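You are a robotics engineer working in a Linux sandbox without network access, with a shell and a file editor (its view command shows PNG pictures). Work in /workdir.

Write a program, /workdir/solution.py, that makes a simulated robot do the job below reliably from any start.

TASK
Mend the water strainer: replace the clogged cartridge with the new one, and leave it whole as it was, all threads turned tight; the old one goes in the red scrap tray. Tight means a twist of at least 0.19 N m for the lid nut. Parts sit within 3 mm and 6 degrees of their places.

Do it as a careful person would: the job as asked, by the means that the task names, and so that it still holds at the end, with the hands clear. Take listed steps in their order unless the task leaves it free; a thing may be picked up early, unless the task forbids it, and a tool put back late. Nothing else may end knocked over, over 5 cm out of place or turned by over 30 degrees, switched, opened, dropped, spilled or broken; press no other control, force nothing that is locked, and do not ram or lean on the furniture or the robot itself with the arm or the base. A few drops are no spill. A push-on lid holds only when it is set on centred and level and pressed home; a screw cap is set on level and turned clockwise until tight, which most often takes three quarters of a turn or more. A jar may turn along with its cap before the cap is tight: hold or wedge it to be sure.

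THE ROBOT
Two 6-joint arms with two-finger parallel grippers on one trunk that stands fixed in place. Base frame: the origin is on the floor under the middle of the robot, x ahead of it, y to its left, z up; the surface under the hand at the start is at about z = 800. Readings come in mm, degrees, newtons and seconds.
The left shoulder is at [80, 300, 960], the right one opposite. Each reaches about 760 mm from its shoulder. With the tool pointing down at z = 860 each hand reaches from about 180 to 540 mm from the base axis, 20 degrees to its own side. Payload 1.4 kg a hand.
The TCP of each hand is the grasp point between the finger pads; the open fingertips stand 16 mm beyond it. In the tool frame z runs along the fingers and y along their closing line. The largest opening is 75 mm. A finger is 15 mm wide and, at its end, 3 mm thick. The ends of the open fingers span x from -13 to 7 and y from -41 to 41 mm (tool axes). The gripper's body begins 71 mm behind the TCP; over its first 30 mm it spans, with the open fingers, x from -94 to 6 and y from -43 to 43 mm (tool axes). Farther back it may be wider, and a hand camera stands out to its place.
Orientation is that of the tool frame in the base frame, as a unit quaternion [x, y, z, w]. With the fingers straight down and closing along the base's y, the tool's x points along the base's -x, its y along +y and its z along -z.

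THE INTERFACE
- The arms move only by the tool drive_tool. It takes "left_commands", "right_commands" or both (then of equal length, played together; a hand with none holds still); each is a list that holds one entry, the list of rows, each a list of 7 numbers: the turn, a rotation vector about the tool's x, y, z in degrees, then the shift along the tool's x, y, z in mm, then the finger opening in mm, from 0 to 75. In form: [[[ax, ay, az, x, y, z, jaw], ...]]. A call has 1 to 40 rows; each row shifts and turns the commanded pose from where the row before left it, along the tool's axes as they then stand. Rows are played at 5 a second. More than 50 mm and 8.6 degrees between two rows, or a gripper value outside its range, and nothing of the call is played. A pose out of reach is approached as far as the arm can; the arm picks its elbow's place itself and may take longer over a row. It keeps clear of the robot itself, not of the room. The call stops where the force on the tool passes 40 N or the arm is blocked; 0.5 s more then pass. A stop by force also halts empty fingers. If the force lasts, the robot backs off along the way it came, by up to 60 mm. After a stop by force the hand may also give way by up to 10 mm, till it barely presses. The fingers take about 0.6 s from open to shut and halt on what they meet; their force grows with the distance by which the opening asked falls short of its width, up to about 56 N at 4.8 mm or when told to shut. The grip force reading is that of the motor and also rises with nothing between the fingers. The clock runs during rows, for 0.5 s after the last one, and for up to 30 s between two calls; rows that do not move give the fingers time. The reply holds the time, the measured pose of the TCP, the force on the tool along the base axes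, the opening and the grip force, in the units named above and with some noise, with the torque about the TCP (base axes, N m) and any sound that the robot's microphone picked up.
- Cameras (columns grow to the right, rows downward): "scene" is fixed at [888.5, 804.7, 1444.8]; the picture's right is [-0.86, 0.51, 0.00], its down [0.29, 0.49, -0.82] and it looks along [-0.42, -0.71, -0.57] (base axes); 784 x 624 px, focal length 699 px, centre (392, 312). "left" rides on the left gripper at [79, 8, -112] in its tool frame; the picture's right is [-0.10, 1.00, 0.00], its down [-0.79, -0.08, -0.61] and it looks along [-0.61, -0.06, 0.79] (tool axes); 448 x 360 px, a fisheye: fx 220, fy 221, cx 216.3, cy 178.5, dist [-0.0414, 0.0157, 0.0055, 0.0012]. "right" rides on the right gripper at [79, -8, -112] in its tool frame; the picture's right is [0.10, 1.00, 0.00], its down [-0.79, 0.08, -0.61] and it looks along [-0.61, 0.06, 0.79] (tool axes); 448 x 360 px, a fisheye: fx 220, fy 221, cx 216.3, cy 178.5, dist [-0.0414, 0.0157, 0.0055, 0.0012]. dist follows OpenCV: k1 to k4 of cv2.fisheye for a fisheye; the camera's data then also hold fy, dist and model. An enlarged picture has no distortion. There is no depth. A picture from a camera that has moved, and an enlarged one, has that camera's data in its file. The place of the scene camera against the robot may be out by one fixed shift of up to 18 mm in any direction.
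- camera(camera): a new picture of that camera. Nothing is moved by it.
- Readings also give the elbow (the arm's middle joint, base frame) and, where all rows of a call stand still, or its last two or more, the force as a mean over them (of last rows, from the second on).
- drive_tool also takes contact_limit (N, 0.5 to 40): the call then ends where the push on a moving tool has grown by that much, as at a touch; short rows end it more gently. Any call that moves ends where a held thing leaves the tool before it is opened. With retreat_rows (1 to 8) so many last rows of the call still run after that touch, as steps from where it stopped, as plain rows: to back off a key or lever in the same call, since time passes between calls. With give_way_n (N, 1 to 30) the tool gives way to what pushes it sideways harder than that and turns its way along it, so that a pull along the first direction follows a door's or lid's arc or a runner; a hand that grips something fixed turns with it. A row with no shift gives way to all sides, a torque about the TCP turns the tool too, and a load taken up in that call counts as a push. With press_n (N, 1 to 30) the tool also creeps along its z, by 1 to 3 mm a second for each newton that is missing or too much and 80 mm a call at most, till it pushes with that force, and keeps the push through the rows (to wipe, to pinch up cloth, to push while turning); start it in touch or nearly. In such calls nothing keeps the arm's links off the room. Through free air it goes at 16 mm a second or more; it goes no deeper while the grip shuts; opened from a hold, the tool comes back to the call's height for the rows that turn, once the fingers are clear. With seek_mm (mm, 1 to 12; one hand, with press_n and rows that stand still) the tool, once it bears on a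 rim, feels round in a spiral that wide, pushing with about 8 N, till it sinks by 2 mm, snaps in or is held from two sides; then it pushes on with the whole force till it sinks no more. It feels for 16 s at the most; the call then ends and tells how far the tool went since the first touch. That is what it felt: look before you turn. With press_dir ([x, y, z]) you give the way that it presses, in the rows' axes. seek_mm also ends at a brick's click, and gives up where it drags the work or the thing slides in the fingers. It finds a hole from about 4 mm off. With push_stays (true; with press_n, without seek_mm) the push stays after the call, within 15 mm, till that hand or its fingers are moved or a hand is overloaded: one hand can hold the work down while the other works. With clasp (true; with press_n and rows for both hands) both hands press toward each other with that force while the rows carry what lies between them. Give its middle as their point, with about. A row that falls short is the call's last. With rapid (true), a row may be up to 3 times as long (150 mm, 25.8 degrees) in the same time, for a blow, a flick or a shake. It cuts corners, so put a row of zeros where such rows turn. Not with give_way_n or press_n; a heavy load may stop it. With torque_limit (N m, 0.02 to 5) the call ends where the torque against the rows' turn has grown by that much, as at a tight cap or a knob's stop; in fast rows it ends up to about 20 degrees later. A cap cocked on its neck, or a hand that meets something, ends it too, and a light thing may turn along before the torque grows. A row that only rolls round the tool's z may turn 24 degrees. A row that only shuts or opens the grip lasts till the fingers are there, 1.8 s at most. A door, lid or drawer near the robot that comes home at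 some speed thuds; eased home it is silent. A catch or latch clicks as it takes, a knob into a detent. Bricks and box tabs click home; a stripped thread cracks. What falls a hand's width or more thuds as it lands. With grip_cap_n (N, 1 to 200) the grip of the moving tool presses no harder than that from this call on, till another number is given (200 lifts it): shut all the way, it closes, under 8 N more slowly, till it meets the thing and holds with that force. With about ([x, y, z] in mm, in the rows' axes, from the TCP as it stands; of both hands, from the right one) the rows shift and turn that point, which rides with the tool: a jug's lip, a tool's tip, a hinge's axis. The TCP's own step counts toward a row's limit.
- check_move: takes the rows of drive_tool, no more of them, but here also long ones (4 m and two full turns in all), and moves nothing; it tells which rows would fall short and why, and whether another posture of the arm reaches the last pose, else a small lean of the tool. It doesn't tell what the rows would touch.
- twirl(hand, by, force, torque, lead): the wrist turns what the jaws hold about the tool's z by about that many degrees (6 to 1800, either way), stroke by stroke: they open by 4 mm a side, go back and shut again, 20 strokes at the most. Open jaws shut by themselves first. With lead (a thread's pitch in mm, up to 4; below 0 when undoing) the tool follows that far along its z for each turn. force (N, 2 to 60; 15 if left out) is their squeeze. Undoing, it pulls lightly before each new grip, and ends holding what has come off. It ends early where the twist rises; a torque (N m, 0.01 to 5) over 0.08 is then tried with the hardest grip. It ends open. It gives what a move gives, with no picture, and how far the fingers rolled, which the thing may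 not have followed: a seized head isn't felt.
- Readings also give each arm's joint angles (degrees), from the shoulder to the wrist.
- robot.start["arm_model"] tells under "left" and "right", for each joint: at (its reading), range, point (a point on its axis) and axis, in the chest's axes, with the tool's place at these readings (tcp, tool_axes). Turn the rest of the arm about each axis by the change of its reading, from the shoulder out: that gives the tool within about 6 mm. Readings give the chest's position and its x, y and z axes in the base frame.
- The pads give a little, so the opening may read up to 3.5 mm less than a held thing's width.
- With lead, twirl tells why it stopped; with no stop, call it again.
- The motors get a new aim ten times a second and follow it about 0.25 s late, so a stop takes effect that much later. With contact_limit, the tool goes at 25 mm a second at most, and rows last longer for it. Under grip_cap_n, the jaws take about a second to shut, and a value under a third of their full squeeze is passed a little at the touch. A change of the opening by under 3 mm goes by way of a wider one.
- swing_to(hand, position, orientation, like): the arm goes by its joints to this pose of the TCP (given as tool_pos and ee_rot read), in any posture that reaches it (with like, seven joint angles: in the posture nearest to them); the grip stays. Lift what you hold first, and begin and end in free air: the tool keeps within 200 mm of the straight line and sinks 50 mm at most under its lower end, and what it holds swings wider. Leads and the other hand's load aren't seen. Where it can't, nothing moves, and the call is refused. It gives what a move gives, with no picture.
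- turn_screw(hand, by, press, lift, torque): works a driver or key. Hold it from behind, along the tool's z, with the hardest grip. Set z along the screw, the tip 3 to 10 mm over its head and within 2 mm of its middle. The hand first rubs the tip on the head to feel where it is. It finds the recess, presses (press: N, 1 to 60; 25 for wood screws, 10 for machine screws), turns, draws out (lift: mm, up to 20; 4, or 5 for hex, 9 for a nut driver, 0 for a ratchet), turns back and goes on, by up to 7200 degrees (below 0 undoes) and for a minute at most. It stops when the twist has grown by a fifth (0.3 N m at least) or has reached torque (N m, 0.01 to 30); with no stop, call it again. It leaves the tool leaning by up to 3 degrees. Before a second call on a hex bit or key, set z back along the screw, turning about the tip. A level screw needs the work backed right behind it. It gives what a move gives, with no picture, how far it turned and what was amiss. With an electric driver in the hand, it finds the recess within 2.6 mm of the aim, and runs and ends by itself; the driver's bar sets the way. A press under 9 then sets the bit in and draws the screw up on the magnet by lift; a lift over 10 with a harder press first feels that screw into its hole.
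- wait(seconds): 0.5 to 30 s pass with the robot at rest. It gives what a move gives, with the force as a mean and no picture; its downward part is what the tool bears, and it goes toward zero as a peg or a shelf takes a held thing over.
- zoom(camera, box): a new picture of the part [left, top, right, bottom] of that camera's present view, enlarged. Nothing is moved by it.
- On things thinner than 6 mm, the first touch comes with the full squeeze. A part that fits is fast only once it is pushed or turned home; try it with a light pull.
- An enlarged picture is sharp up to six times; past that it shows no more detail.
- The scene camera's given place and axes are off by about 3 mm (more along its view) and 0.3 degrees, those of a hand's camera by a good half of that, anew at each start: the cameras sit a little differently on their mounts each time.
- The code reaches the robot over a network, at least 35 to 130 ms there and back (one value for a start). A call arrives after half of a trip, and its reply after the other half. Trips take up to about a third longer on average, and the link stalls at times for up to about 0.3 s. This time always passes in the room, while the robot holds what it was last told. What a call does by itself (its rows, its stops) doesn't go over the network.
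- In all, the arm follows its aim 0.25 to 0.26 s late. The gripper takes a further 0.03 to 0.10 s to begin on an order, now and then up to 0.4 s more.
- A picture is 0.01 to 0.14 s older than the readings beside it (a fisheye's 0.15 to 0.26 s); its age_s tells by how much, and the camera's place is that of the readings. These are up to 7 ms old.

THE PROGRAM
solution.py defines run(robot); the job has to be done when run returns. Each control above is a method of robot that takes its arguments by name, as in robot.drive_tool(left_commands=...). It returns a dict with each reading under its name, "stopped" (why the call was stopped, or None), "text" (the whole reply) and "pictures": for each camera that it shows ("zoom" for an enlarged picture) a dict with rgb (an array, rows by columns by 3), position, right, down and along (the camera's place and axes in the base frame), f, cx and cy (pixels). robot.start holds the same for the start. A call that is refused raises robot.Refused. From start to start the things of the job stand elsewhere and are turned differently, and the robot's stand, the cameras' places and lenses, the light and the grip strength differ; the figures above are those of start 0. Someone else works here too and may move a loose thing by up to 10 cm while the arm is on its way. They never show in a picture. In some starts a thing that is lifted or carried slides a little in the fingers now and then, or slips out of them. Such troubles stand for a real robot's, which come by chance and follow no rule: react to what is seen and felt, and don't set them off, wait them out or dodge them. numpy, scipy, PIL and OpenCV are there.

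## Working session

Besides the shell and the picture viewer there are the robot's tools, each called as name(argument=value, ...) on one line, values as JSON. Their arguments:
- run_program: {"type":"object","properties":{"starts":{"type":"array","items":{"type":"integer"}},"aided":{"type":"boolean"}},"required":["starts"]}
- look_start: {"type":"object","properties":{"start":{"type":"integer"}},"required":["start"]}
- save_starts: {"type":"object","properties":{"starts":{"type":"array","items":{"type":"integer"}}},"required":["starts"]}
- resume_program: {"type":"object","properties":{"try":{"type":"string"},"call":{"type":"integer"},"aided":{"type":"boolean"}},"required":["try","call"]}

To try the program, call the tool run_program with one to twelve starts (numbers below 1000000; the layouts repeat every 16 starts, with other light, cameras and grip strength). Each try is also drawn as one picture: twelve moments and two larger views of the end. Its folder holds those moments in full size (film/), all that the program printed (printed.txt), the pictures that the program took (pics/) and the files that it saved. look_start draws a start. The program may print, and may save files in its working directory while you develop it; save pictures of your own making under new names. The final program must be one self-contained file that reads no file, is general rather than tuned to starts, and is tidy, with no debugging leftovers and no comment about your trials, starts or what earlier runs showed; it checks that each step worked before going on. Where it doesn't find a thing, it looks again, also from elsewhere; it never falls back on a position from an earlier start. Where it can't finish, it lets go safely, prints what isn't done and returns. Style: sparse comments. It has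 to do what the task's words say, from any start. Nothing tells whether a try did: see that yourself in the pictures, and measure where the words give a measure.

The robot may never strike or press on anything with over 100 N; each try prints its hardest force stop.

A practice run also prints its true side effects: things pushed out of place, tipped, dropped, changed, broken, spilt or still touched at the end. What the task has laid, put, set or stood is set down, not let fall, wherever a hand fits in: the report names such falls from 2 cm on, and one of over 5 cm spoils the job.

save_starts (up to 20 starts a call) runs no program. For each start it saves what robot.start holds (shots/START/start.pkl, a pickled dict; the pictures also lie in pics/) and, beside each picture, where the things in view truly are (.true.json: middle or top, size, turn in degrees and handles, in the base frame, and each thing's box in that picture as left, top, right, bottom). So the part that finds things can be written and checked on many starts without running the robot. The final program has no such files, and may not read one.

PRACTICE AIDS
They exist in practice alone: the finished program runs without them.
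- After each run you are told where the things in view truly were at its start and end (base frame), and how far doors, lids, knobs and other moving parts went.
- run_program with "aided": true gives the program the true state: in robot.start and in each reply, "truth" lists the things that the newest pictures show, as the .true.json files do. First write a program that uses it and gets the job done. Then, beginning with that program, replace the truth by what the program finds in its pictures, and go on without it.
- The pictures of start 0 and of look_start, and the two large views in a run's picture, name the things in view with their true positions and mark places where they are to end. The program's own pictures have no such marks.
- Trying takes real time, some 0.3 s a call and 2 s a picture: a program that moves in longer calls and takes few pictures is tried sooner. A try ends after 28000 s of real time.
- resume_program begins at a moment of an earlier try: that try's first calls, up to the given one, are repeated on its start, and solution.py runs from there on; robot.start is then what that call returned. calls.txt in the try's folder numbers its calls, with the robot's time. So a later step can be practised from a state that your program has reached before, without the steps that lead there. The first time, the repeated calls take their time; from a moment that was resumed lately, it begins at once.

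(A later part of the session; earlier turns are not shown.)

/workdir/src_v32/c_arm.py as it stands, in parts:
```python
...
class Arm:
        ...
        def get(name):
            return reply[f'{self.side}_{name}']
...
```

run_program(starts=[404,405,406,407,408,409,410,411,412,413,414,415], aided=false)

```text
start 404: the program ran to its end; ended at 704 s after 434 calls; force stops 0; side effects: none; picture: runs/033_start404/film.png
truly, at the start (base frame, mm): strainer body middle [462.0, -107.0, 830.0], turned -99.0 degrees; new cartridge middle [312.0, -47.0, 825.0], turned -160.0 degrees; strainer lid middle [462.0, -107.0, 854.0], turned -99.0 degrees; lid nut middle [470.0, -52.0, 858.0], turned -99.0 degrees; lid nut middle [453.0, -162.0, 858.0], turned -99.0 degrees; red scrap tray top [371.0, 102.0, 804.0], turned -97.0 degrees; strainer leaflet middle [361.0, 402.0, 933.0], turned -96.0 degrees; spares board middle [392.0, -352.0, 810.0], turned -89.0 degrees; scrap tray middle [371.0, 102.0, 815.0], turned -97.0 degrees; green sample pin middle [570.0, 229.0, 831.0], turned -90.0 degrees; silver sample puck middle [570.0, 250.0, 812.0], turned -90.0 degrees; yellow sample pin middle [548.0, 157.0, 831.0], turned -90.0 degrees; white sample pin middle [540.0, 133.0, 831.0], turned -90.0 degrees; yellow sample pin middle [590.0, 243.0, 831.0], turned -90.0 degrees; tool head middle [555.0, -304.0, 825.0], turned 147.0 degrees; green sample pin middle [572.0, 157.0, 831.0], turned -90.0 degrees
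truly, at the end (base frame, mm): strainer body middle [461.0, -107.0, 830.0], turned -99.0 degrees; new cartridge middle [461.0, -108.0, 833.0], turned 180.0 degrees; strainer lid middle [461.0, -106.0, 854.0], turned -99.0 degrees; lid nut middle [470.0, -52.0, 858.0], turned -169.0 degrees; lid nut middle [453.0, -162.0, 858.0], turned -137.0 degrees; clogged cartridge middle [369.0, 92.0, 829.0], turned -98.0 degrees; red scrap tray top [371.0, 102.0, 804.0], turned -97.0 degrees; strainer leaflet middle [361.0, 402.0, 933.0], turned -96.0 degrees; spares board middle [392.0, -352.0, 810.0], turned -89.0 degrees; scrap tray middle [371.0, 102.0, 815.0], turned -97.0 degrees; tool head middle [555.0, -304.0, 825.0], turned 147.0 degrees; left shutter lamp middle [552.0, -523.0, 885.0], turned -90.0 degrees; green sample pin middle [570.0, 229.0, 831.0], turned -90.0 degrees; x-ray lamp middle [513.0, -600.0, 885.0], turned -90.0 degrees; yellow sample pin middle [548.0, 157.0, 831.0], turned -90.0 degrees; white sample pin middle [540.0, 133.0, 831.0], turned -90.0 degrees
truly, parts that move: table top drawer slides from 0 (shut) to 340 (open) mm: 0 at the start, 0 to 0 on the way, 0 at the end; right shutter button slides from 0 (shut) to 3 (open) mm: -0 at the start, -0 to -0 on the way, -0 at the end; left shutter button slides from 0 (shut) to 3 (open) mm: -0 at the start, -0 to -0 on the way, -0 at the end; scan button slides from 0 (shut) to 3 (open) mm: -0 at the start, -0 to -0 on the way, -0 at the end; voltage dial turns from 0 (shut) to 270 (open) degrees: 270 at the start, 270 to 270 on the way, 270 at the end
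A nut is down on the lid, tight at 0.36 N m.
A nut is down on the lid, tight at 0.37 N m.
The strainer is mended.

start 405: the program ran to its end; ended at 694 s after 418 calls; force stops 0; side effects: none; picture: runs/033_start405/film.png
truly, at the start (base frame, mm): strainer body middle [443.0, 91.0, 830.0], turned -103.0 degrees; new cartridge middle [317.0, 32.0, 825.0], turned 155.0 degrees; strainer lid middle [443.0, 91.0, 854.0], turned -103.0 degrees; lid nut middle [455.0, 145.0, 858.0], turned -103.0 degrees; lid nut middle [430.0, 36.0, 858.0], turned -103.0 degrees; red scrap tray top [406.0, 288.0, 804.0], turned -100.0 degrees; spares board middle [398.0, -171.0, 810.0], turned -85.0 degrees; x-ray lamp middle [514.0, -400.0, 885.0], turned -90.0 degrees; left shutter lamp middle [552.0, -323.0, 885.0], turned -90.0 degrees; right shutter lamp middle [499.0, -476.0, 885.0], turned -90.0 degrees; scrap tray middle [406.0, 288.0, 815.0], turned -100.0 degrees; tool head middle [555.0, -104.0, 825.0], turned 147.0 degrees; left mirror knob middle [640.0, -337.0, 1039.0], turned to 0.0 degrees (shut -150.0, open 150.0); white sample pin middle [540.0, 334.0, 831.0], turned -90.0 degrees; red sample pin middle [560.0, 319.0, 831.0], turned -90.0 degrees; yellow sample pin middle [548.0, 357.0, 831.0], turned -90.0 degrees
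truly, at the end (base frame, mm): strainer body middle [442.0, 91.0, 830.0], turned -103.0 degrees; new cartridge middle [443.0, 91.0, 833.0], turned 173.0 degrees; strainer lid middle [442.0, 91.0, 854.0], turned -103.0 degrees; lid nut middle [455.0, 145.0, 858.0], turned 129.0 degrees; lid nut middle [430.0, 36.0, 858.0], turned -127.0 degrees; clogged cartridge middle [402.0, 279.0, 829.0], turned -76.0 degrees; red scrap tray top [406.0, 288.0, 804.0], turned -100.0 degrees; scrap tray middle [406.0, 288.0, 815.0], turned -100.0 degrees; x-ray lamp middle [514.0, -400.0, 885.0], turned -90.0 degrees; spares board middle [398.0, -171.0, 810.0], turned -85.0 degrees; right shutter lamp middle [499.0, -476.0, 885.0], turned -90.0 degrees; left shutter lamp middle [552.0, -323.0, 885.0], turned -90.0 degrees; white sample pin middle [540.0, 334.0, 831.0], turned -90.0 degrees; strainer leaflet middle [371.0, 614.0, 933.0], turned -90.0 degrees; yellow sample pin middle [548.0, 357.0, 831.0], turned -90.0 degrees; red sample pin middle [560.0, 319.0, 831.0], turned -90.0 degrees
truly, parts that move: left mirror knob turns from -150 (shut) to 150 (open) degrees: 0 at the start, 0 to 0 on the way, 0 at the end; scan button slides from 0 (shut) to 3 (open) mm: -0 at the start, -0 to -0 on the way, -0 at the end; right shutter button slides from 0 (shut) to 3 (open) mm: -0 at the start, -0 to -0 on the way, -0 at the end; left shutter button slides from 0 (shut) to 3 (open) mm: -0 at the start, -0 to -0 on the way, -0 at the end
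A nut is down on the lid, tight at 0.38 N m.
A nut is down on the lid, tight at 0.35 N m.
The strainer is mended.

start 406: the program ran to its end; ended at 726 s after 454 calls; force stops 0; side effects: none; picture: runs/033_start406/film.png
truly, at the start (base frame, mm): strainer body middle [430.0, 13.0, 830.0], turned -109.0 degrees; new cartridge middle [527.0, -182.0, 825.0], turned 171.0 degrees; strainer lid middle [430.0, 13.0, 854.0], turned -109.0 degrees; lid nut middle [448.0, 65.0, 858.0], turned -109.0 degrees; lid nut middle [411.0, -40.0, 858.0], turned -109.0 degrees; red scrap tray top [415.0, 208.0, 804.0], turned -88.0 degrees; scrap tray middle [415.0, 208.0, 815.0], turned -88.0 degrees; spares board middle [403.0, -239.0, 810.0], turned -82.0 degrees; tool head middle [605.0, -204.0, 825.0], turned 147.0 degrees; white sample pin middle [590.0, 233.0, 831.0], turned -90.0 degrees; yellow sample pin middle [598.0, 257.0, 831.0], turned -90.0 degrees; red sample pin middle [610.0, 219.0, 831.0], turned -90.0 degrees; red sample puck middle [610.0, 240.0, 812.0], turned -90.0 degrees; strainer leaflet middle [410.0, 513.0, 933.0], turned -92.0 degrees; green sample pin middle [622.0, 257.0, 831.0], turned -90.0 degrees; blue sample pin middle [630.0, 233.0, 831.0], turned -90.0 degrees
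truly, at the end (base frame, mm): strainer body middle [430.0, 13.0, 830.0], turned -109.0 degrees; strainer lid middle [430.0, 13.0, 854.0], turned -109.0 degrees; lid nut middle [448.0, 65.0, 858.0], turned 135.0 degrees; lid nut middle [411.0, -40.0, 858.0], turned -130.0 degrees; clogged cartridge middle [410.0, 199.0, 829.0], turned -79.0 degrees; red scrap tray top [415.0, 208.0, 804.0], turned -88.0 degrees; spares board middle [403.0, -239.0, 810.0], turned -82.0 degrees; scrap tray middle [415.0, 208.0, 815.0], turned -88.0 degrees; strainer leaflet middle [410.0, 513.0, 933.0], turned -92.0 degrees; x-ray lamp middle [563.0, -500.0, 885.0], turned -90.0 degrees; left shutter lamp middle [602.0, -423.0, 885.0], turned -90.0 degrees; white sample pin middle [590.0, 233.0, 831.0], turned -90.0 degrees; yellow sample pin middle [598.0, 257.0, 831.0], turned -90.0 degrees; right shutter lamp middle [549.0, -576.0, 885.0], turned -90.0 degrees; red sample pin middle [610.0, 219.0, 831.0], turned -90.0 degrees; green sample pin middle [620.0, 329.0, 831.0], turned -90.0 degrees
truly, parts that move: left shutter button slides from 0 (shut) to 3 (open) mm: -0 at the start, -0 to -0 on the way, -0 at the end; scan button slides from 0 (shut) to 3 (open) mm: -0 at the start, -0 to -0 on the way, -0 at the end; right shutter button slides from 0 (shut) to 3 (open) mm: -0 at the start, -0 to -0 on the way, -0 at the end; voltage dial turns from 0 (shut) to 270 (open) degrees: 270 at the start, 270 to 270 on the way, 270 at the end
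A nut is down on the lid, tight at 0.34 N m.
A nut is down on the lid, tight at 0.37 N m.
The strainer is mended.

start 407: the program ran to its end; ended at 722 s after 444 calls; force stops 0; side effects: none; picture: runs/033_start407/film.png
truly, at the start (base frame, mm): strainer body middle [432.0, 11.0, 830.0], turned -70.0 degrees; new cartridge middle [456.0, -204.0, 831.0], turned -73.0 degrees; strainer lid middle [432.0, 11.0, 854.0], turned -70.0 degrees; lid nut middle [413.0, 64.0, 858.0], turned -70.0 degrees; lid nut middle [451.0, -41.0, 858.0], turned -70.0 degrees; red scrap tray top [409.0, 205.0, 804.0], turned -92.0 degrees; scrap tray middle [409.0, 205.0, 815.0], turned -92.0 degrees; spares board middle [430.0, -274.0, 810.0], turned -73.0 degrees; tool head middle [605.0, -204.0, 825.0], turned 147.0 degrees; white sample pin middle [590.0, 233.0, 831.0], turned -90.0 degrees; red sample pin middle [610.0, 219.0, 831.0], turned -90.0 degrees; yellow sample pin middle [598.0, 257.0, 831.0], turned -90.0 degrees
truly, at the end (base frame, mm): strainer body middle [432.0, 11.0, 830.0], turned -70.0 degrees; new cartridge middle [432.0, 11.0, 833.0], turned -46.0 degrees; strainer lid middle [432.0, 11.0, 854.0], turned -70.0 degrees; lid nut middle [413.0, 64.0, 858.0], turned -108.0 degrees; lid nut middle [451.0, -41.0, 858.0], turned 178.0 degrees; clogged cartridge middle [407.0, 193.0, 829.0], turned -40.0 degrees; red scrap tray top [409.0, 205.0, 804.0], turned -92.0 degrees; spares board middle [430.0, -274.0, 810.0], turned -73.0 degrees; strainer leaflet middle [419.0, 500.0, 933.0], turned -91.0 degrees; scrap tray middle [409.0, 205.0, 815.0], turned -92.0 degrees; x-ray lamp middle [563.0, -500.0, 885.0], turned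 -90.0 degrees; left shutter lamp middle [602.0, -423.0, 885.0], turned -90.0 degrees; right shutter lamp middle [549.0, -576.0, 885.0], turned -90.0 degrees; tool head middle [605.0, -204.0, 825.0], turned 147.0 degrees; white sample pin middle [590.0, 233.0, 831.0], turned -90.0 degrees; yellow sample pin middle [598.0, 257.0, 831.0], turned -90.0 degrees
truly, parts that move: right shutter button slides from 0 (shut) to 3 (open) mm: -0 at the start, -0 to -0 on the way, -0 at the end; scan button slides from 0 (shut) to 3 (open) mm: -0 at the start, -0 to -0 on the way, -0 at the end; left shutter button slides from 0 (shut) to 3 (open) mm: -0 at the start, -0 to -0 on the way, -0 at the end; voltage dial turns from 0 (shut) to 270 (open) degrees: 270 at the start, 270 to 270 on the way, 270 at the end; left mirror knob turns from -150 (shut) to 150 (open) degrees: 0 at the start, 0 to 0 on the way, 0 at the end
A nut is down on the lid, tight at 0.35 N m.
A nut is down on the lid, tight at 0.39 N m.
The strainer is mended.

start 408: the program ran to its end; ended at 684 s after 424 calls; force stops 0; side effects: none; picture: runs/033_start408/film.png
truly, at the start (base frame, mm): strainer body middle [435.0, 1.0, 830.0], turned -74.0 degrees; new cartridge middle [296.0, 61.0, 825.0], turned 32.0 degrees; strainer lid middle [435.0, 1.0, 854.0], turned -74.0 degrees; lid nut middle [419.0, 54.0, 858.0], turned -74.0 degrees; lid nut middle [450.0, -53.0, 858.0], turned -74.0 degrees; red scrap tray top [344.0, 181.0, 804.0], turned -89.0 degrees; spares board middle [355.0, -254.0, 810.0], turned -81.0 degrees; left shutter lamp middle [552.0, -423.0, 885.0], turned -90.0 degrees; tool head middle [555.0, -204.0, 825.0], turned 147.0 degrees; scrap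 tray middle [344.0, 181.0, 815.0], turned -89.0 degrees; x-ray lamp middle [514.0, -500.0, 885.0], turned -90.0 degrees; right shutter lamp middle [499.0, -576.0, 885.0], turned -90.0 degrees; left mirror knob middle [640.0, -437.0, 1039.0], turned to 0.0 degrees (shut -150.0, open 150.0); white sample pin middle [540.0, 234.0, 831.0], turned -90.0 degrees; yellow sample pin middle [548.0, 257.0, 831.0], turned -90.0 degrees; red sample pin middle [560.0, 219.0, 831.0], turned -90.0 degrees
truly, at the end (base frame, mm): strainer body middle [435.0, 1.0, 830.0], turned -74.0 degrees; new cartridge middle [434.0, 1.0, 833.0], turned 55.0 degrees; strainer lid middle [434.0, 0.0, 854.0], turned -74.0 degrees; lid nut middle [419.0, 54.0, 858.0], turned -132.0 degrees; lid nut middle [450.0, -53.0, 858.0], turned -139.0 degrees; clogged cartridge middle [340.0, 173.0, 829.0], turned -47.0 degrees; red scrap tray top [344.0, 181.0, 804.0], turned -89.0 degrees; spares board middle [355.0, -254.0, 810.0], turned -81.0 degrees; scrap tray middle [344.0, 181.0, 815.0], turned -89.0 degrees; strainer leaflet middle [376.0, 496.0, 933.0], turned -88.0 degrees; x-ray lamp middle [514.0, -500.0, 885.0], turned -90.0 degrees; left shutter lamp middle [552.0, -423.0, 885.0], turned -90.0 degrees; right shutter lamp middle [499.0, -576.0, 885.0], turned -90.0 degrees; white sample pin middle [540.0, 234.0, 831.0], turned -90.0 degrees; yellow sample pin middle [548.0, 257.0, 831.0], turned -90.0 degrees; red sample pin middle [560.0, 219.0, 831.0], turned -90.0 degrees
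truly, parts that move: left mirror knob turns from -150 (shut) to 150 (open) degrees: 0 at the start, 0 to 0 on the way, 0 at the end; right shutter button slides from 0 (shut) to 3 (open) mm: -0 at the start, -0 to -0 on the way, -0 at the end; left shutter button slides from 0 (shut) to 3 (open) mm: -0 at the start, -0 to -0 on the way, -0 at the end; scan button slides from 0 (shut) to 3 (open) mm: -0 at the start, -0 to -0 on the way, -0 at the end; voltage dial turns from 0 (shut) to 270 (open) degrees: 270 at the start, 270 to 270 on the way, 270 at the end; x-ray off button slides from 0 (shut) to 3 (open) mm: -0 at the start, -0 to -0 on the way, -0 at the end
A nut is down on the lid, tight at 0.41 N m.
A nut is down on the lid, tight at 0.34 N m.
The strainer is mended.

start 409: the program ran to its end; ended at 763 s after 442 calls; force stops 0; side effects: none; picture: runs/033_start409/film.png
truly, at the start (base frame, mm): strainer body middle [361.0, 25.0, 830.0], turned -29.0 degrees; new cartridge middle [480.0, -139.0, 825.0], turned 15.0 degrees; strainer lid middle [361.0, 25.0, 854.0], turned -29.0 degrees; lid nut middle [312.0, 53.0, 858.0], turned -29.0 degrees; lid nut middle [410.0, -2.0, 858.0], turned -29.0 degrees; red scrap tray top [411.0, 198.0, 804.0], turned -88.0 degrees; spares board middle [328.0, -168.0, 810.0], turned -90.0 degrees; left shutter lamp middle [552.0, -423.0, 885.0], turned -90.0 degrees; tool head middle [555.0, -204.0, 825.0], turned 147.0 degrees; x-ray lamp middle [514.0, -500.0, 885.0], turned -90.0 degrees; scrap tray middle [411.0, 198.0, 815.0], turned -88.0 degrees; right shutter lamp middle [499.0, -576.0, 885.0], turned -90.0 degrees; left mirror knob middle [640.0, -437.0, 1039.0], turned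 to 0.0 degrees (shut -150.0, open 150.0); scan button middle [688.0, -100.0, 863.0], slid to -0.0 (shut 0.0, open 3.0); white sample pin middle [540.0, 234.0, 831.0], turned -90.0 degrees; red sample pin middle [560.0, 219.0, 831.0], turned -90.0 degrees
truly, at the end (base frame, mm): strainer body middle [361.0, 25.0, 830.0], turned -29.0 degrees; new cartridge middle [360.0, 25.0, 833.0], turned 41.0 degrees; strainer lid middle [361.0, 25.0, 854.0], turned -29.0 degrees; lid nut middle [312.0, 52.0, 858.0], turned -111.0 degrees; lid nut middle [410.0, -2.0, 858.0], turned -97.0 degrees; clogged cartridge middle [408.0, 185.0, 829.0], turned 4.0 degrees; red scrap tray top [411.0, 198.0, 804.0], turned -88.0 degrees; strainer leaflet middle [358.0, 495.0, 933.0], turned -88.0 degrees; spares board middle [328.0, -168.0, 810.0], turned -90.0 degrees; scrap tray middle [411.0, 198.0, 815.0], turned -88.0 degrees; x-ray lamp middle [514.0, -500.0, 885.0], turned -90.0 degrees; left shutter lamp middle [552.0, -423.0, 885.0], turned -90.0 degrees; right shutter lamp middle [499.0, -576.0, 885.0], turned -90.0 degrees; white sample pin middle [540.0, 234.0, 831.0], turned -90.0 degrees; yellow sample pin middle [548.0, 257.0, 831.0], turned -90.0 degrees; red sample pin middle [560.0, 219.0, 831.0], turned -90.0 degrees
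truly, parts that move: left mirror knob turns from -150 (shut) to 150 (open) degrees: 0 at the start, 0 to 0 on the way, 0 at the end; scan button slides from 0 (shut) to 3 (open) mm: -0 at the start, -0 to -0 on the way, -0 at the end; right shutter button slides from 0 (shut) to 3 (open) mm: -0 at the start, -0 to -0 on the way, -0 at the end; left shutter button slides from 0 (shut) to 3 (open) mm: -0 at the start, -0 to -0 on the way, -0 at the end; voltage dial turns from 0 (shut) to 270 (open) degrees: 270 at the start, 270 to 270 on the way, 270 at the end
A nut is down on the lid, tight at 0.36 N m.
A nut is down on the lid, tight at 0.40 N m.
The strainer is mended.

start 410: the program ran to its end; ended at 690 s after 433 calls; force stops 0; side effects: none; picture: runs/033_start410/film.png
truly, at the start (base frame, mm): strainer body middle [460.0, 116.0, 830.0], turned -103.0 degrees; new cartridge middle [478.0, -31.0, 825.0], turned -51.0 degrees; strainer lid middle [460.0, 116.0, 854.0], turned -103.0 degrees; lid nut middle [472.0, 171.0, 858.0], turned -103.0 degrees; lid nut middle [447.0, 62.0, 858.0], turned -103.0 degrees; red scrap tray top [389.0, 300.0, 804.0], turned -93.0 degrees; x-ray lamp middle [514.0, -400.0, 885.0], turned -90.0 degrees; left shutter lamp middle [552.0, -323.0, 885.0], turned -90.0 degrees; spares board middle [409.0, -156.0, 810.0], turned -89.0 degrees; right shutter lamp middle [499.0, -476.0, 885.0], turned -90.0 degrees; scrap tray middle [389.0, 300.0, 815.0], turned -93.0 degrees; tool head middle [555.0, -104.0, 825.0], turned 147.0 degrees; left mirror knob middle [640.0, -337.0, 1039.0], turned to 0.0 degrees (shut -150.0, open 150.0); white sample pin middle [540.0, 334.0, 831.0], turned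 -90.0 degrees; red sample pin middle [560.0, 319.0, 831.0], turned -90.0 degrees; yellow sample pin middle [548.0, 357.0, 831.0], turned -90.0 degrees
truly, at the end (base frame, mm): strainer body middle [459.0, 116.0, 830.0], turned -103.0 degrees; new cartridge middle [459.0, 116.0, 833.0], turned -37.0 degrees; strainer lid middle [459.0, 116.0, 854.0], turned -103.0 degrees; lid nut middle [472.0, 171.0, 858.0], turned -99.0 degrees; lid nut middle [446.0, 62.0, 858.0], turned -130.0 degrees; clogged cartridge middle [390.0, 289.0, 829.0], turned -79.0 degrees; red scrap tray top [389.0, 300.0, 804.0], turned -93.0 degrees; scrap tray middle [389.0, 300.0, 815.0], turned -93.0 degrees; x-ray lamp middle [514.0, -400.0, 885.0], turned -90.0 degrees; right shutter lamp middle [499.0, -476.0, 885.0], turned -90.0 degrees; spares board middle [409.0, -156.0, 810.0], turned -89.0 degrees; left shutter lamp middle [552.0, -323.0, 885.0], turned -90.0 degrees; white sample pin middle [540.0, 334.0, 831.0], turned -90.0 degrees; strainer leaflet middle [363.0, 619.0, 933.0], turned -87.0 degrees; yellow sample pin middle [548.0, 357.0, 831.0], turned -90.0 degrees; red sample pin middle [560.0, 319.0, 831.0], turned -90.0 degrees
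truly, parts that move: left mirror knob turns from -150 (shut) to 150 (open) degrees: 0 at the start, 0 to 0 on the way, 0 at the end; scan button slides from 0 (shut) to 3 (open) mm: -0 at the start, -0 to -0 on the way, -0 at the end; right shutter button slides from 0 (shut) to 3 (open) mm: -0 at the start, -0 to -0 on the way, -0 at the end; left shutter button slides from 0 (shut) to 3 (open) mm: -0 at the start, -0 to -0 on the way, -0 at the end; x-ray off button slides from 0 (shut) to 3 (open) mm: -0 at the start, -0 to -0 on the way, -0 at the end; voltage dial turns from 0 (shut) to 270 (open) degrees: 270 at the start, 270 to 270 on the way, 270 at the end
A nut is down on the lid, tight at 0.42 N m.
A nut is down on the lid, tight at 0.34 N m.
The strainer is mended.

start 411: the program ran to its end; ended at 722 s after 453 calls; force stops 0; side effects: none; picture: runs/033_start411/film.png
truly, at the start (base frame, mm): strainer body middle [402.0, 49.0, 830.0], turned -47.0 degrees; new cartridge middle [529.0, 4.0, 825.0], turned -101.0 degrees; strainer lid middle [402.0, 49.0, 854.0], turned -47.0 degrees; lid nut middle [364.0, 90.0, 858.0], turned -47.0 degrees; lid nut middle [441.0, 8.0, 858.0], turned -47.0 degrees; red scrap tray top [392.0, 242.0, 804.0], turned -106.0 degrees; spares board middle [395.0, -216.0, 810.0], turned -94.0 degrees; left shutter lamp middle [602.0, -373.0, 885.0], turned -90.0 degrees; x-ray lamp middle [564.0, -450.0, 885.0], turned -90.0 degrees; scrap tray middle [392.0, 242.0, 815.0], turned -106.0 degrees; right shutter lamp middle [549.0, -526.0, 885.0], turned -90.0 degrees; tool head middle [605.0, -154.0, 825.0], turned 147.0 degrees; left mirror knob middle [690.0, -387.0, 1039.0], turned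 to 0.0 degrees (shut -150.0, open 150.0); white sample pin middle [590.0, 284.0, 831.0], turned -90.0 degrees; red sample pin middle [610.0, 269.0, 831.0], turned -90.0 degrees; yellow sample pin middle [598.0, 307.0, 831.0], turned -90.0 degrees
truly, at the end (base frame, mm): strainer body middle [402.0, 49.0, 830.0], turned -47.0 degrees; strainer lid middle [402.0, 50.0, 854.0], turned -47.0 degrees; lid nut middle [364.0, 90.0, 858.0], turned -85.0 degrees; lid nut middle [440.0, 8.0, 858.0], turned -101.0 degrees; clogged cartridge middle [390.0, 230.0, 829.0], turned -17.0 degrees; red scrap tray top [392.0, 242.0, 804.0], turned -106.0 degrees; scrap tray middle [392.0, 242.0, 815.0], turned -106.0 degrees; spares board middle [395.0, -216.0, 810.0], turned -94.0 degrees; strainer leaflet middle [394.0, 547.0, 933.0], turned -92.0 degrees; x-ray lamp middle [564.0, -450.0, 885.0], turned -90.0 degrees; left shutter lamp middle [602.0, -373.0, 885.0], turned -90.0 degrees; right shutter lamp middle [549.0, -526.0, 885.0], turned -90.0 degrees; white sample pin middle [590.0, 284.0, 831.0], turned -90.0 degrees; yellow sample pin middle [598.0, 307.0, 831.0], turned -90.0 degrees; red sample pin middle [610.0, 269.0, 831.0], turned -90.0 degrees; red sample puck middle [610.0, 290.0, 812.0], turned -90.0 degrees
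truly, parts that move: left mirror knob turns from -150 (shut) to 150 (open) degrees: 0 at the start, 0 to 0 on the way, 0 at the end; right shutter button slides from 0 (shut) to 3 (open) mm: -0 at the start, -0 to -0 on the way, -0 at the end; scan button slides from 0 (shut) to 3 (open) mm: -0 at the start, -0 to -0 on the way, -0 at the end; left shutter button slides from 0 (shut) to 3 (open) mm: -0 at the start, -0 to -0 on the way, -0 at the end; voltage dial turns from 0 (shut) to 270 (open) degrees: 270 at the start, 270 to 270 on the way, 270 at the end; x-ray off button slides from 0 (shut) to 3 (open) mm: -0 at the start, -0 to -0 on the way, -0 at the end; cold stream switch turns from 0 (shut) to 90 (open) degrees: 90 at the start, 90 to 90 on the way, 90 at the end
A nut is down on the lid, tight at 0.34 N m.
A nut is down on the lid, tight at 0.39 N m.
The strainer is mended.

start 412: the program ran to its end; ended at 837 s after 495 calls; force stops 0; side effects: none; picture: runs/033_start412/film.png
truly, at the start (base frame, mm): strainer body middle [470.0, 17.0, 830.0], turned -124.0 degrees; new cartridge middle [477.0, -264.0, 825.0], turned -174.0 degrees; strainer lid middle [470.0, 17.0, 854.0], turned -124.0 degrees; lid nut middle [501.0, 63.0, 858.0], turned -124.0 degrees; lid nut middle [438.0, -29.0, 858.0], turned -124.0 degrees; red scrap tray top [399.0, 200.0, 804.0], turned -95.0 degrees; yellow sample pin middle [548.0, 257.0, 831.0], turned -90.0 degrees; white sample pin middle [540.0, 234.0, 831.0], turned -90.0 degrees; green sample pin middle [570.0, 329.0, 831.0], turned -90.0 degrees; green sample pin middle [572.0, 257.0, 831.0], turned -90.0 degrees; red sample puck middle [560.0, 240.0, 812.0], turned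 -90.0 degrees; silver sample puck middle [570.0, 350.0, 812.0], turned -90.0 degrees; red sample pin middle [560.0, 219.0, 831.0], turned -90.0 degrees; yellow sample pin middle [590.0, 344.0, 831.0], turned -90.0 degrees; blue sample pin middle [580.0, 234.0, 831.0], turned -90.0 degrees; spares board middle [334.0, -199.0, 810.0], turned -92.0 degrees
truly, at the end (base frame, mm): strainer body middle [470.0, 17.0, 830.0], turned -124.0 degrees; new cartridge middle [470.0, 17.0, 833.0], turned -142.0 degrees; strainer lid middle [469.0, 17.0, 854.0], turned -124.0 degrees; lid nut middle [501.0, 63.0, 858.0], turned -68.0 degrees; lid nut middle [438.0, -29.0, 858.0], turned 178.0 degrees; clogged cartridge middle [397.0, 187.0, 829.0], turned -97.0 degrees; red scrap tray top [399.0, 200.0, 804.0], turned -95.0 degrees; spares board middle [334.0, -199.0, 810.0], turned -92.0 degrees; strainer leaflet middle [351.0, 498.0, 933.0], turned -94.0 degrees; scrap tray middle [399.0, 200.0, 815.0], turned -95.0 degrees; x-ray lamp middle [514.0, -500.0, 885.0], turned -90.0 degrees; left shutter lamp middle [552.0, -423.0, 885.0], turned -90.0 degrees; right shutter lamp middle [499.0, -576.0, 885.0], turned -90.0 degrees; white sample pin middle [540.0, 234.0, 831.0], turned -90.0 degrees; yellow sample pin middle [548.0, 257.0, 831.0], turned -90.0 degrees; tool head middle [555.0, -204.0, 825.0], turned 147.0 degrees
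truly, parts that move: right shutter button slides from 0 (shut) to 3 (open) mm: -0 at the start, -0 to -0 on the way, -0 at the end; left shutter button slides from 0 (shut) to 3 (open) mm: -0 at the start, -0 to -0 on the way, -0 at the end; scan button slides from 0 (shut) to 3 (open) mm: -0 at the start, -0 to -0 on the way, -0 at the end; left mirror knob turns from -150 (shut) to 150 (open) degrees: 0 at the start, 0 to 0 on the way, 0 at the end; x-ray off button slides from 0 (shut) to 3 (open) mm: -0 at the start, -0 to -0 on the way, -0 at the end
A nut is down on the lid, tight at 0.34 N m.
A nut is down on the lid, tight at 0.41 N m.
The strainer is mended.

start 413: the program ran to its end; ended at 694 s after 440 calls; force stops 0; side effects: none; picture: runs/033_start413/film.png
truly, at the start (base frame, mm): strainer body middle [472.0, 77.0, 830.0], turned -120.0 degrees; new cartridge middle [392.0, -111.0, 831.0], turned -97.0 degrees; strainer lid middle [472.0, 77.0, 854.0], turned -120.0 degrees; lid nut middle [500.0, 126.0, 858.0], turned -120.0 degrees; lid nut middle [444.0, 29.0, 858.0], turned -120.0 degrees; red scrap tray top [369.0, 265.0, 804.0], turned -104.0 degrees; spares board middle [340.0, -165.0, 810.0], turned -97.0 degrees; left shutter lamp middle [552.0, -373.0, 885.0], turned -90.0 degrees; x-ray lamp middle [514.0, -450.0, 885.0], turned -90.0 degrees; scrap tray middle [369.0, 265.0, 815.0], turned -104.0 degrees; right shutter lamp middle [499.0, -526.0, 885.0], turned -90.0 degrees; tool head middle [555.0, -154.0, 825.0], turned 147.0 degrees; left mirror knob middle [640.0, -387.0, 1039.0], turned to 0.0 degrees (shut -150.0, open 150.0); white sample pin middle [540.0, 284.0, 831.0], turned -90.0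 degrees; yellow sample pin middle [548.0, 307.0, 831.0], turned -90.0 degrees; red sample pin middle [560.0, 269.0, 831.0], turned -90.0 degrees
truly, at the end (base frame, mm): strainer body middle [472.0, 77.0, 830.0], turned -120.0 degrees; new cartridge middle [471.0, 77.0, 833.0], turned -74.0 degrees; strainer lid middle [471.0, 77.0, 854.0], turned -120.0 degrees; lid nut middle [500.0, 126.0, 858.0], turned -98.0 degrees; lid nut middle [444.0, 29.0, 858.0], turned -153.0 degrees; clogged cartridge middle [370.0, 252.0, 829.0], turned -97.0 degrees; red scrap tray top [369.0, 265.0, 804.0], turned -104.0 degrees; scrap tray middle [369.0, 265.0, 815.0], turned -104.0 degrees; spares board middle [340.0, -165.0, 810.0], turned -97.0 degrees; x-ray lamp middle [514.0, -450.0, 885.0], turned -90.0 degrees; left shutter lamp middle [552.0, -373.0, 885.0], turned -90.0 degrees; strainer leaflet middle [344.0, 570.0, 933.0], turned -91.0 degrees; right shutter lamp middle [499.0, -526.0, 885.0], turned -90.0 degrees; white sample pin middle [540.0, 284.0, 831.0], turned -90.0 degrees; yellow sample pin middle [548.0, 307.0, 831.0], turned -90.0 degrees; red sample pin middle [560.0, 269.0, 831.0], turned -90.0 degrees
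truly, parts that move: left mirror knob turns from -150 (shut) to 150 (open) degrees: 0 at the start, 0 to 0 on the way, 0 at the end; right shutter button slides from 0 (shut) to 3 (open) mm: -0 at the start, -0 to -0 on the way, -0 at the end; scan button slides from 0 (shut) to 3 (open) mm: -0 at the start, -0 to -0 on the way, -0 at the end; left shutter button slides from 0 (shut) to 3 (open) mm: -0 at the start, -0 to -0 on the way, -0 at the end; x-ray off button slides from 0 (shut) to 3 (open) mm: -0 at the start, -0 to -0 on the way, -0 at the end; voltage dial turns from 0 (shut) to 270 (open) degrees: 270 at the start, 270 to 270 on the way, 270 at the end
A nut is down on the lid, tight at 0.39 N m.
A nut is down on the lid, tight at 0.34 N m.
The strainer is mended.

start 414: the program ran to its end; ended at 690 s after 418 calls; force stops 0; side effects: none; picture: runs/033_start414/film.png
truly, at the start (base frame, mm): strainer body middle [375.0, 6.0, 830.0], turned -107.0 degrees; new cartridge middle [464.0, 20.0, 825.0], turned 3.0 degrees; strainer lid middle [375.0, 6.0, 854.0], turned -107.0 degrees; lid nut middle [392.0, 60.0, 858.0], turned -107.0 degrees; lid nut middle [359.0, -47.0, 858.0], turned -107.0 degrees; red scrap tray top [341.0, 218.0, 804.0], turned -91.0 degrees; scrap tray middle [341.0, 218.0, 815.0], turned -91.0 degrees; spares board middle [383.0, -274.0, 810.0], turned -103.0 degrees; white sample pin middle [540.0, 233.0, 831.0], turned -90.0 degrees; yellow sample pin middle [548.0, 257.0, 831.0], turned -90.0 degrees; red sample pin middle [560.0, 219.0, 831.0], turned -90.0 degrees; red sample puck middle [560.0, 240.0, 812.0], turned -90.0 degrees; green sample pin middle [572.0, 257.0, 831.0],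 turned -90.0 degrees; tool head middle [555.0, -204.0, 825.0], turned 147.0 degrees; blue sample pin middle [580.0, 233.0, 831.0], turned -90.0 degrees; strainer leaflet middle [371.0, 512.0, 933.0], turned -91.0 degrees
truly, at the end (base frame, mm): strainer body middle [375.0, 6.0, 830.0], turned -107.0 degrees; new cartridge middle [375.0, 7.0, 833.0], turned -5.0 degrees; strainer lid middle [375.0, 6.0, 854.0], turned -107.0 degrees; lid nut middle [392.0, 60.0, 858.0], turned -88.0 degrees; lid nut middle [359.0, -47.0, 858.0], turned -149.0 degrees; clogged cartridge middle [333.0, 210.0, 829.0], turned -71.0 degrees; red scrap tray top [341.0, 218.0, 804.0], turned -91.0 degrees; spares board middle [383.0, -274.0, 810.0], turned -103.0 degrees; scrap tray middle [341.0, 218.0, 815.0], turned -91.0 degrees; strainer leaflet middle [371.0, 512.0, 933.0], turned -91.0 degrees; left shutter lamp middle [552.0, -423.0, 885.0], turned -90.0 degrees; x-ray lamp middle [513.0, -500.0, 885.0], turned -90.0 degrees; right shutter lamp middle [499.0, -576.0, 885.0], turned -90.0 degrees; white sample pin middle [540.0, 233.0, 831.0], turned -90.0 degrees; yellow sample pin middle [548.0, 257.0, 831.0], turned -90.0 degrees; tool head middle [555.0, -204.0, 825.0], turned 147.0 degrees
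truly, parts that move: left shutter button slides from 0 (shut) to 3 (open) mm: -0 at the start, -0 to -0 on the way, -0 at the end; right shutter button slides from 0 (shut) to 3 (open) mm: -0 at the start, -0 to -0 on the way, -0 at the end; scan button slides from 0 (shut) to 3 (open) mm: -0 at the start, -0 to -0 on the way, -0 at the end; voltage dial turns from 0 (shut) to 270 (open) degrees: 270 at the start, 270 to 270 on the way, 270 at the end; left mirror knob turns from -150 (shut) to 150 (open) degrees: 0 at the start, 0 to 0 on the way, 0 at the end
A nut is down on the lid, tight at 0.36 N m.
A nut is down on the lid, tight at 0.40 N m.
The strainer is mended.

start 415: the program ran to its end; ended at 682 s after 419 calls; force stops 0; side effects: none; picture: runs/033_start415/film.png
truly, at the start (base frame, mm): strainer body middle [394.0, 101.0, 830.0], turned -65.0 degrees; new cartridge middle [525.0, 29.0, 825.0], turned 172.0 degrees; strainer lid middle [394.0, 101.0, 854.0], turned -65.0 degrees; lid nut middle [371.0, 151.0, 858.0], turned -65.0 degrees; lid nut middle [418.0, 50.0, 858.0], turned -65.0 degrees; red scrap tray top [496.0, 285.0, 804.0], turned -95.0 degrees; spares board middle [423.0, -145.0, 810.0], turned -71.0 degrees; x-ray lamp middle [564.0, -400.0, 885.0], turned -90.0 degrees; left shutter lamp middle [602.0, -323.0, 885.0], turned -90.0 degrees; right shutter lamp middle [549.0, -476.0, 885.0], turned -90.0 degrees; scrap tray middle [496.0, 285.0, 815.0], turned -95.0 degrees; tool head middle [605.0, -104.0, 825.0], turned 147.0 degrees; left mirror knob middle [690.0, -337.0, 1039.0], turned to 0.0 degrees (shut -150.0, open 150.0); white sample pin middle [590.0, 334.0, 831.0], turned -90.0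 degrees; small spot lamp middle [598.0, -615.0, 943.0], turned -90.0 degrees; strainer leaflet middle [420.0, 594.0, 933.0], turned -89.0 degrees
truly, at the end (base frame, mm): strainer body middle [394.0, 101.0, 830.0], turned -65.0 degrees; new cartridge middle [394.0, 101.0, 833.0], turned 172.0 degrees; strainer lid middle [393.0, 101.0, 854.0], turned -65.0 degrees; lid nut middle [371.0, 151.0, 858.0], turned -102.0 degrees; lid nut middle [418.0, 50.0, 858.0], turned -150.0 degrees; clogged cartridge middle [499.0, 276.0, 829.0], turned -36.0 degrees; red scrap tray top [496.0, 285.0, 804.0], turned -95.0 degrees; spares board middle [423.0, -145.0, 810.0], turned -71.0 degrees; x-ray lamp middle [564.0, -400.0, 885.0], turned -90.0 degrees; scrap tray middle [496.0, 285.0, 815.0], turned -95.0 degrees; right shutter lamp middle [549.0, -476.0, 885.0], turned -90.0 degrees; left shutter lamp middle [602.0, -323.0, 885.0], turned -90.0 degrees; strainer leaflet middle [420.0, 594.0, 933.0], turned -89.0 degrees; yellow sample pin middle [598.0, 357.0, 831.0], turned -90.0 degrees; red sample puck middle [610.0, 340.0, 812.0], turned -90.0 degrees
truly, parts that move: left mirror knob turns from -150 (shut) to 150 (open) degrees: 0 at the start, 0 to 0 on the way, 0 at the end; right shutter button slides from 0 (shut) to 3 (open) mm: -0 at the start, -0 to -0 on the way, -0 at the end; scan button slides from 0 (shut) to 3 (open) mm: -0 at the start, -0 to -0 on the way, -0 at the end; left shutter button slides from 0 (shut) to 3 (open) mm: -0 at the start, -0 to -0 on the way, -0 at the end; x-ray off button slides from 0 (shut) to 3 (open) mm: -0 at the start, -0 to -0 on the way, -0 at the end; x-ray start button slides from 0 (shut) to 3 (open) mm: -0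 at the start, -0 to -0 on the way, -0 at the end; voltage dial turns from 0 (shut) to 270 (open) degrees: 270 at the start, 270 to 270 on the way, 270 at the end
A nut is down on the lid, tight at 0.36 N m.
A nut is down on the lid, tight at 0.36 N m.
The strainer is mended.
```

```bash
cd /workdir && cp solution.py final_v33.py && cp -r src src_v33 && ls runs/033_start406 runs/033_start406/film && ls runs/033_start406/pics | wc -l && cat sheet.py
```

```text
runs/033_start406:
calls.txt
film
film.png
pics
printed.txt
solution.py

runs/033_start406/film:
00_0s.png
01_37s.png
02_62s.png
03_97s.png
04_122s.png
05_177s.png
06_226s.png
07_313s.png
08_390s.png
09_541s.png
10_638s.png
11_726s.png
308
import sys,glob,cv2
from tools import *
# sheet.py run pattern size cols [slice]
d=sys.argv[1]
if d=='last': d=sorted(glob.glob('/workdir/runs/*'))[-1]
elif not d.startswith('/'): d=rundir(d)
f=sorted(sum([glob.glob(d+'/'+(p if '/' in p else 'dbg/'+p+'.jpg')) for p in sys.argv[2].split(',')],[]))
if len(sys.argv)>5: f=eval('f['+sys.argv[5]+']')
s=int(sys.argv[3]);ims=[cv2.imread(x)[...,::-1] for x in f]
save('/workdir/v/a.png',tile([cv2.resize(i,(s,s*i.shape[0]//i.shape[1]),interpolation=cv2.INTER_AREA) for i in ims],int(sys.argv[4])));print(len(f))
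```

View /workdir/runs/033_start406/film.png

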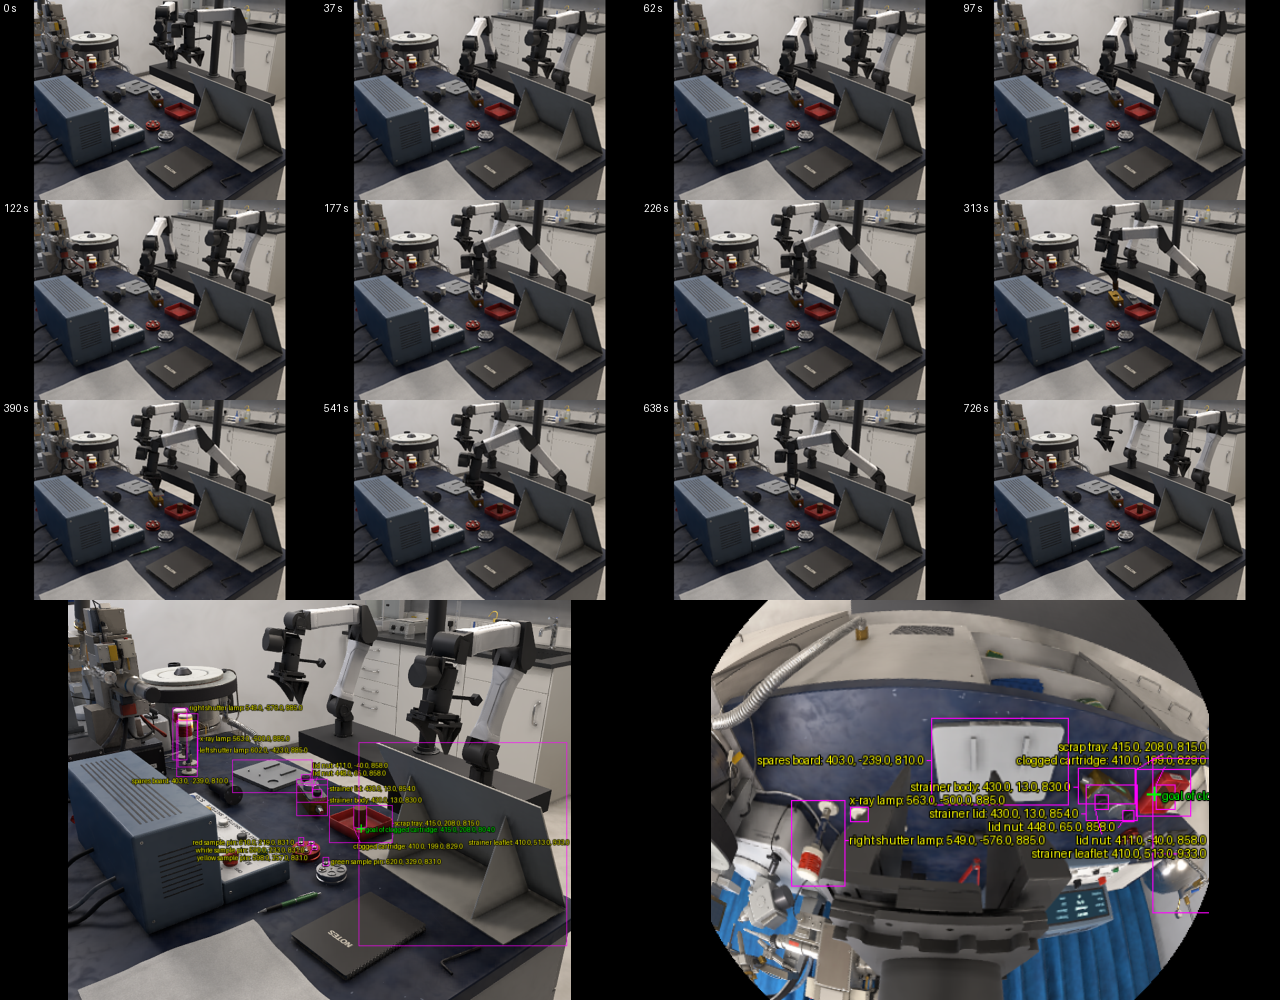

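View /workdir/runs/033_start411/film.png

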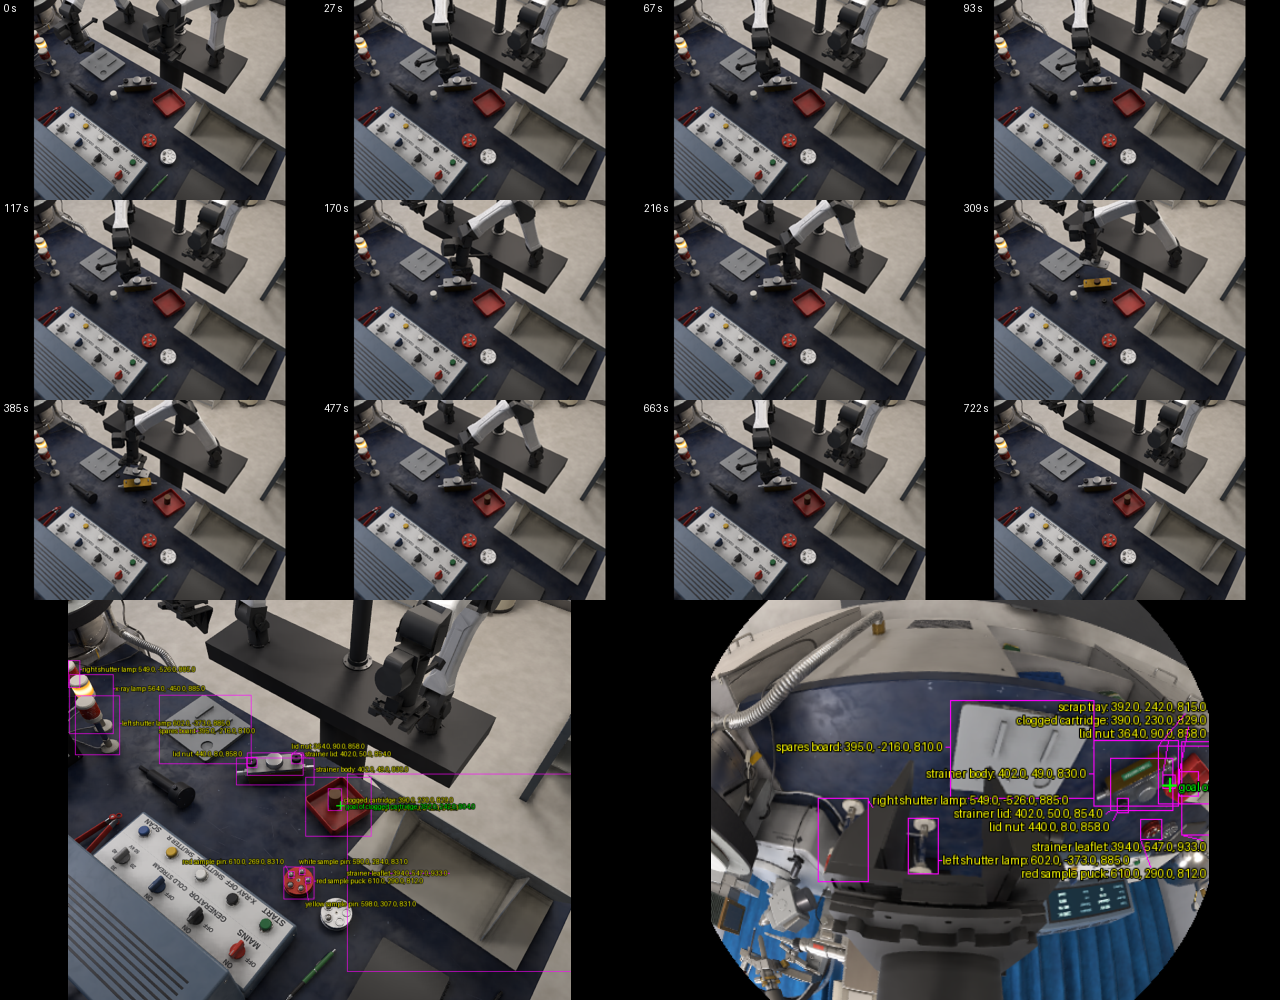

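```bash
cd /workdir && ls runs/033_start406/pics | sed -n '1,6p;150,156p'; sed -n 200,204p runs/033_start406/calls.txt | cut -c1-200; python3 - <<'E'
import glob,cv2,numpy as np
for s in (406,411):
    f=sorted(glob.glob(f'/workdir/runs/033_start{s}/pics/*.png')+glob.glob(f'/workdir/runs/033_start{s}/pics/*.jpg'))
    print(len(f))
E
```

```text
000_left.json
000_left.png
000_right.json
000_right.png
000_scene.json
000_scene.png
241_zoom.png
242_zoom.json
242_zoom.png
244_zoom.json
244_zoom.png
246_zoom.json
246_zoom.png
200 336.6 s zoom
201 337.7 s drive_tool
202 340.1 s drive_tool
203 343.0 s drive_tool
204 343.0 s zoom
154
153
```

```bash
cd /workdir && python3 - <<'E'
import glob,cv2,numpy as np,os
rows=[]
for s in (406,411):
    f=sorted(glob.glob(f'/workdir/runs/033_start{s}/pics/*.png'))
    t={int(l.split()[0]):float(l.split()[1]) for l in open(f'/workdir/runs/033_start{s}/calls.txt') if l[0].isdigit()}
    g=[x for x in f if 335<t.get(int(os.path.basename(x)[:3]),0)<400]
    g=[g[i] for i in np.linspace(0,len(g)-1,12).astype(int)]
    ims=[]
    for x in g:
        i=cv2.resize(cv2.imread(x),(210,190),interpolation=cv2.INTER_AREA)
        cv2.putText(i,'%d %ds'%(s,t[int(os.path.basename(x)[:3])]),(3,14),0,.45,(0,255,255),1);ims.append(i)
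    rows+= [np.hstack(ims[:6]),np.hstack(ims[6:])]
cv2.imwrite('v/a.png',np.vstack(rows))
E
```

```text
(no output)
```

View /workdir/v/a.png

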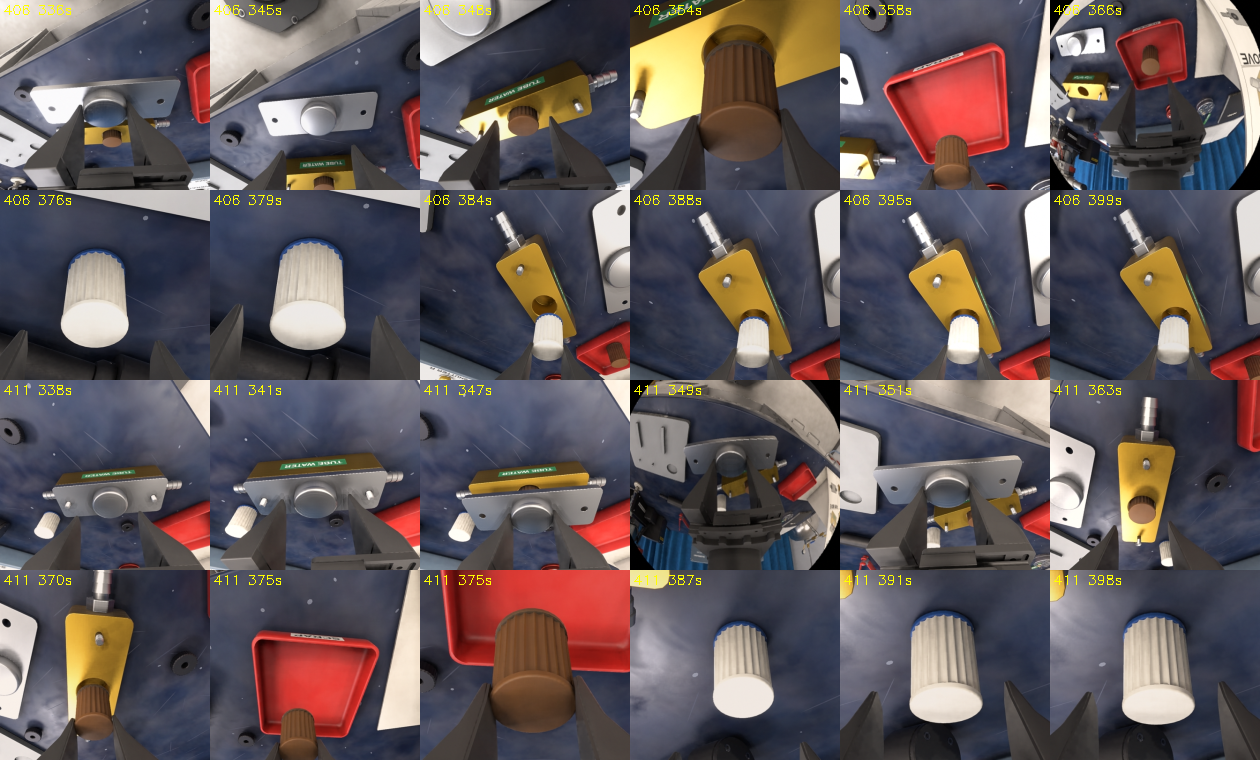

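```bash
cd /workdir && python3 - <<'E'
import glob,cv2,numpy as np,os
rows=[]
for s,a,b in ((406,400,440),(411,410,460)):
    f=sorted(glob.glob(f'/workdir/runs/033_start{s}/pics/*.png'))
    t={int(l.split()[0]):float(l.split()[1]) for l in open(f'/workdir/runs/033_start{s}/calls.txt') if l[0].isdigit()}
    g=[x for x in f if a<t.get(int(os.path.basename(x)[:3]),0)<b]
    g=[g[i] for i in np.linspace(0,len(g)-1,12).astype(int)]
    ims=[]
    for x in g:
        i=cv2.resize(cv2.imread(x),(210,190),interpolation=cv2.INTER_AREA)
        cv2.putText(i,'%d %ds'%(s,t[int(os.path.basename(x)[:3])]),(3,14),0,.45,(0,255,255),1);ims.append(i)
    rows+= [np.hstack(ims[:6]),np.hstack(ims[6:])]
cv2.imwrite('v/a.png',np.vstack(rows))
E
```

```text
(no output)
```

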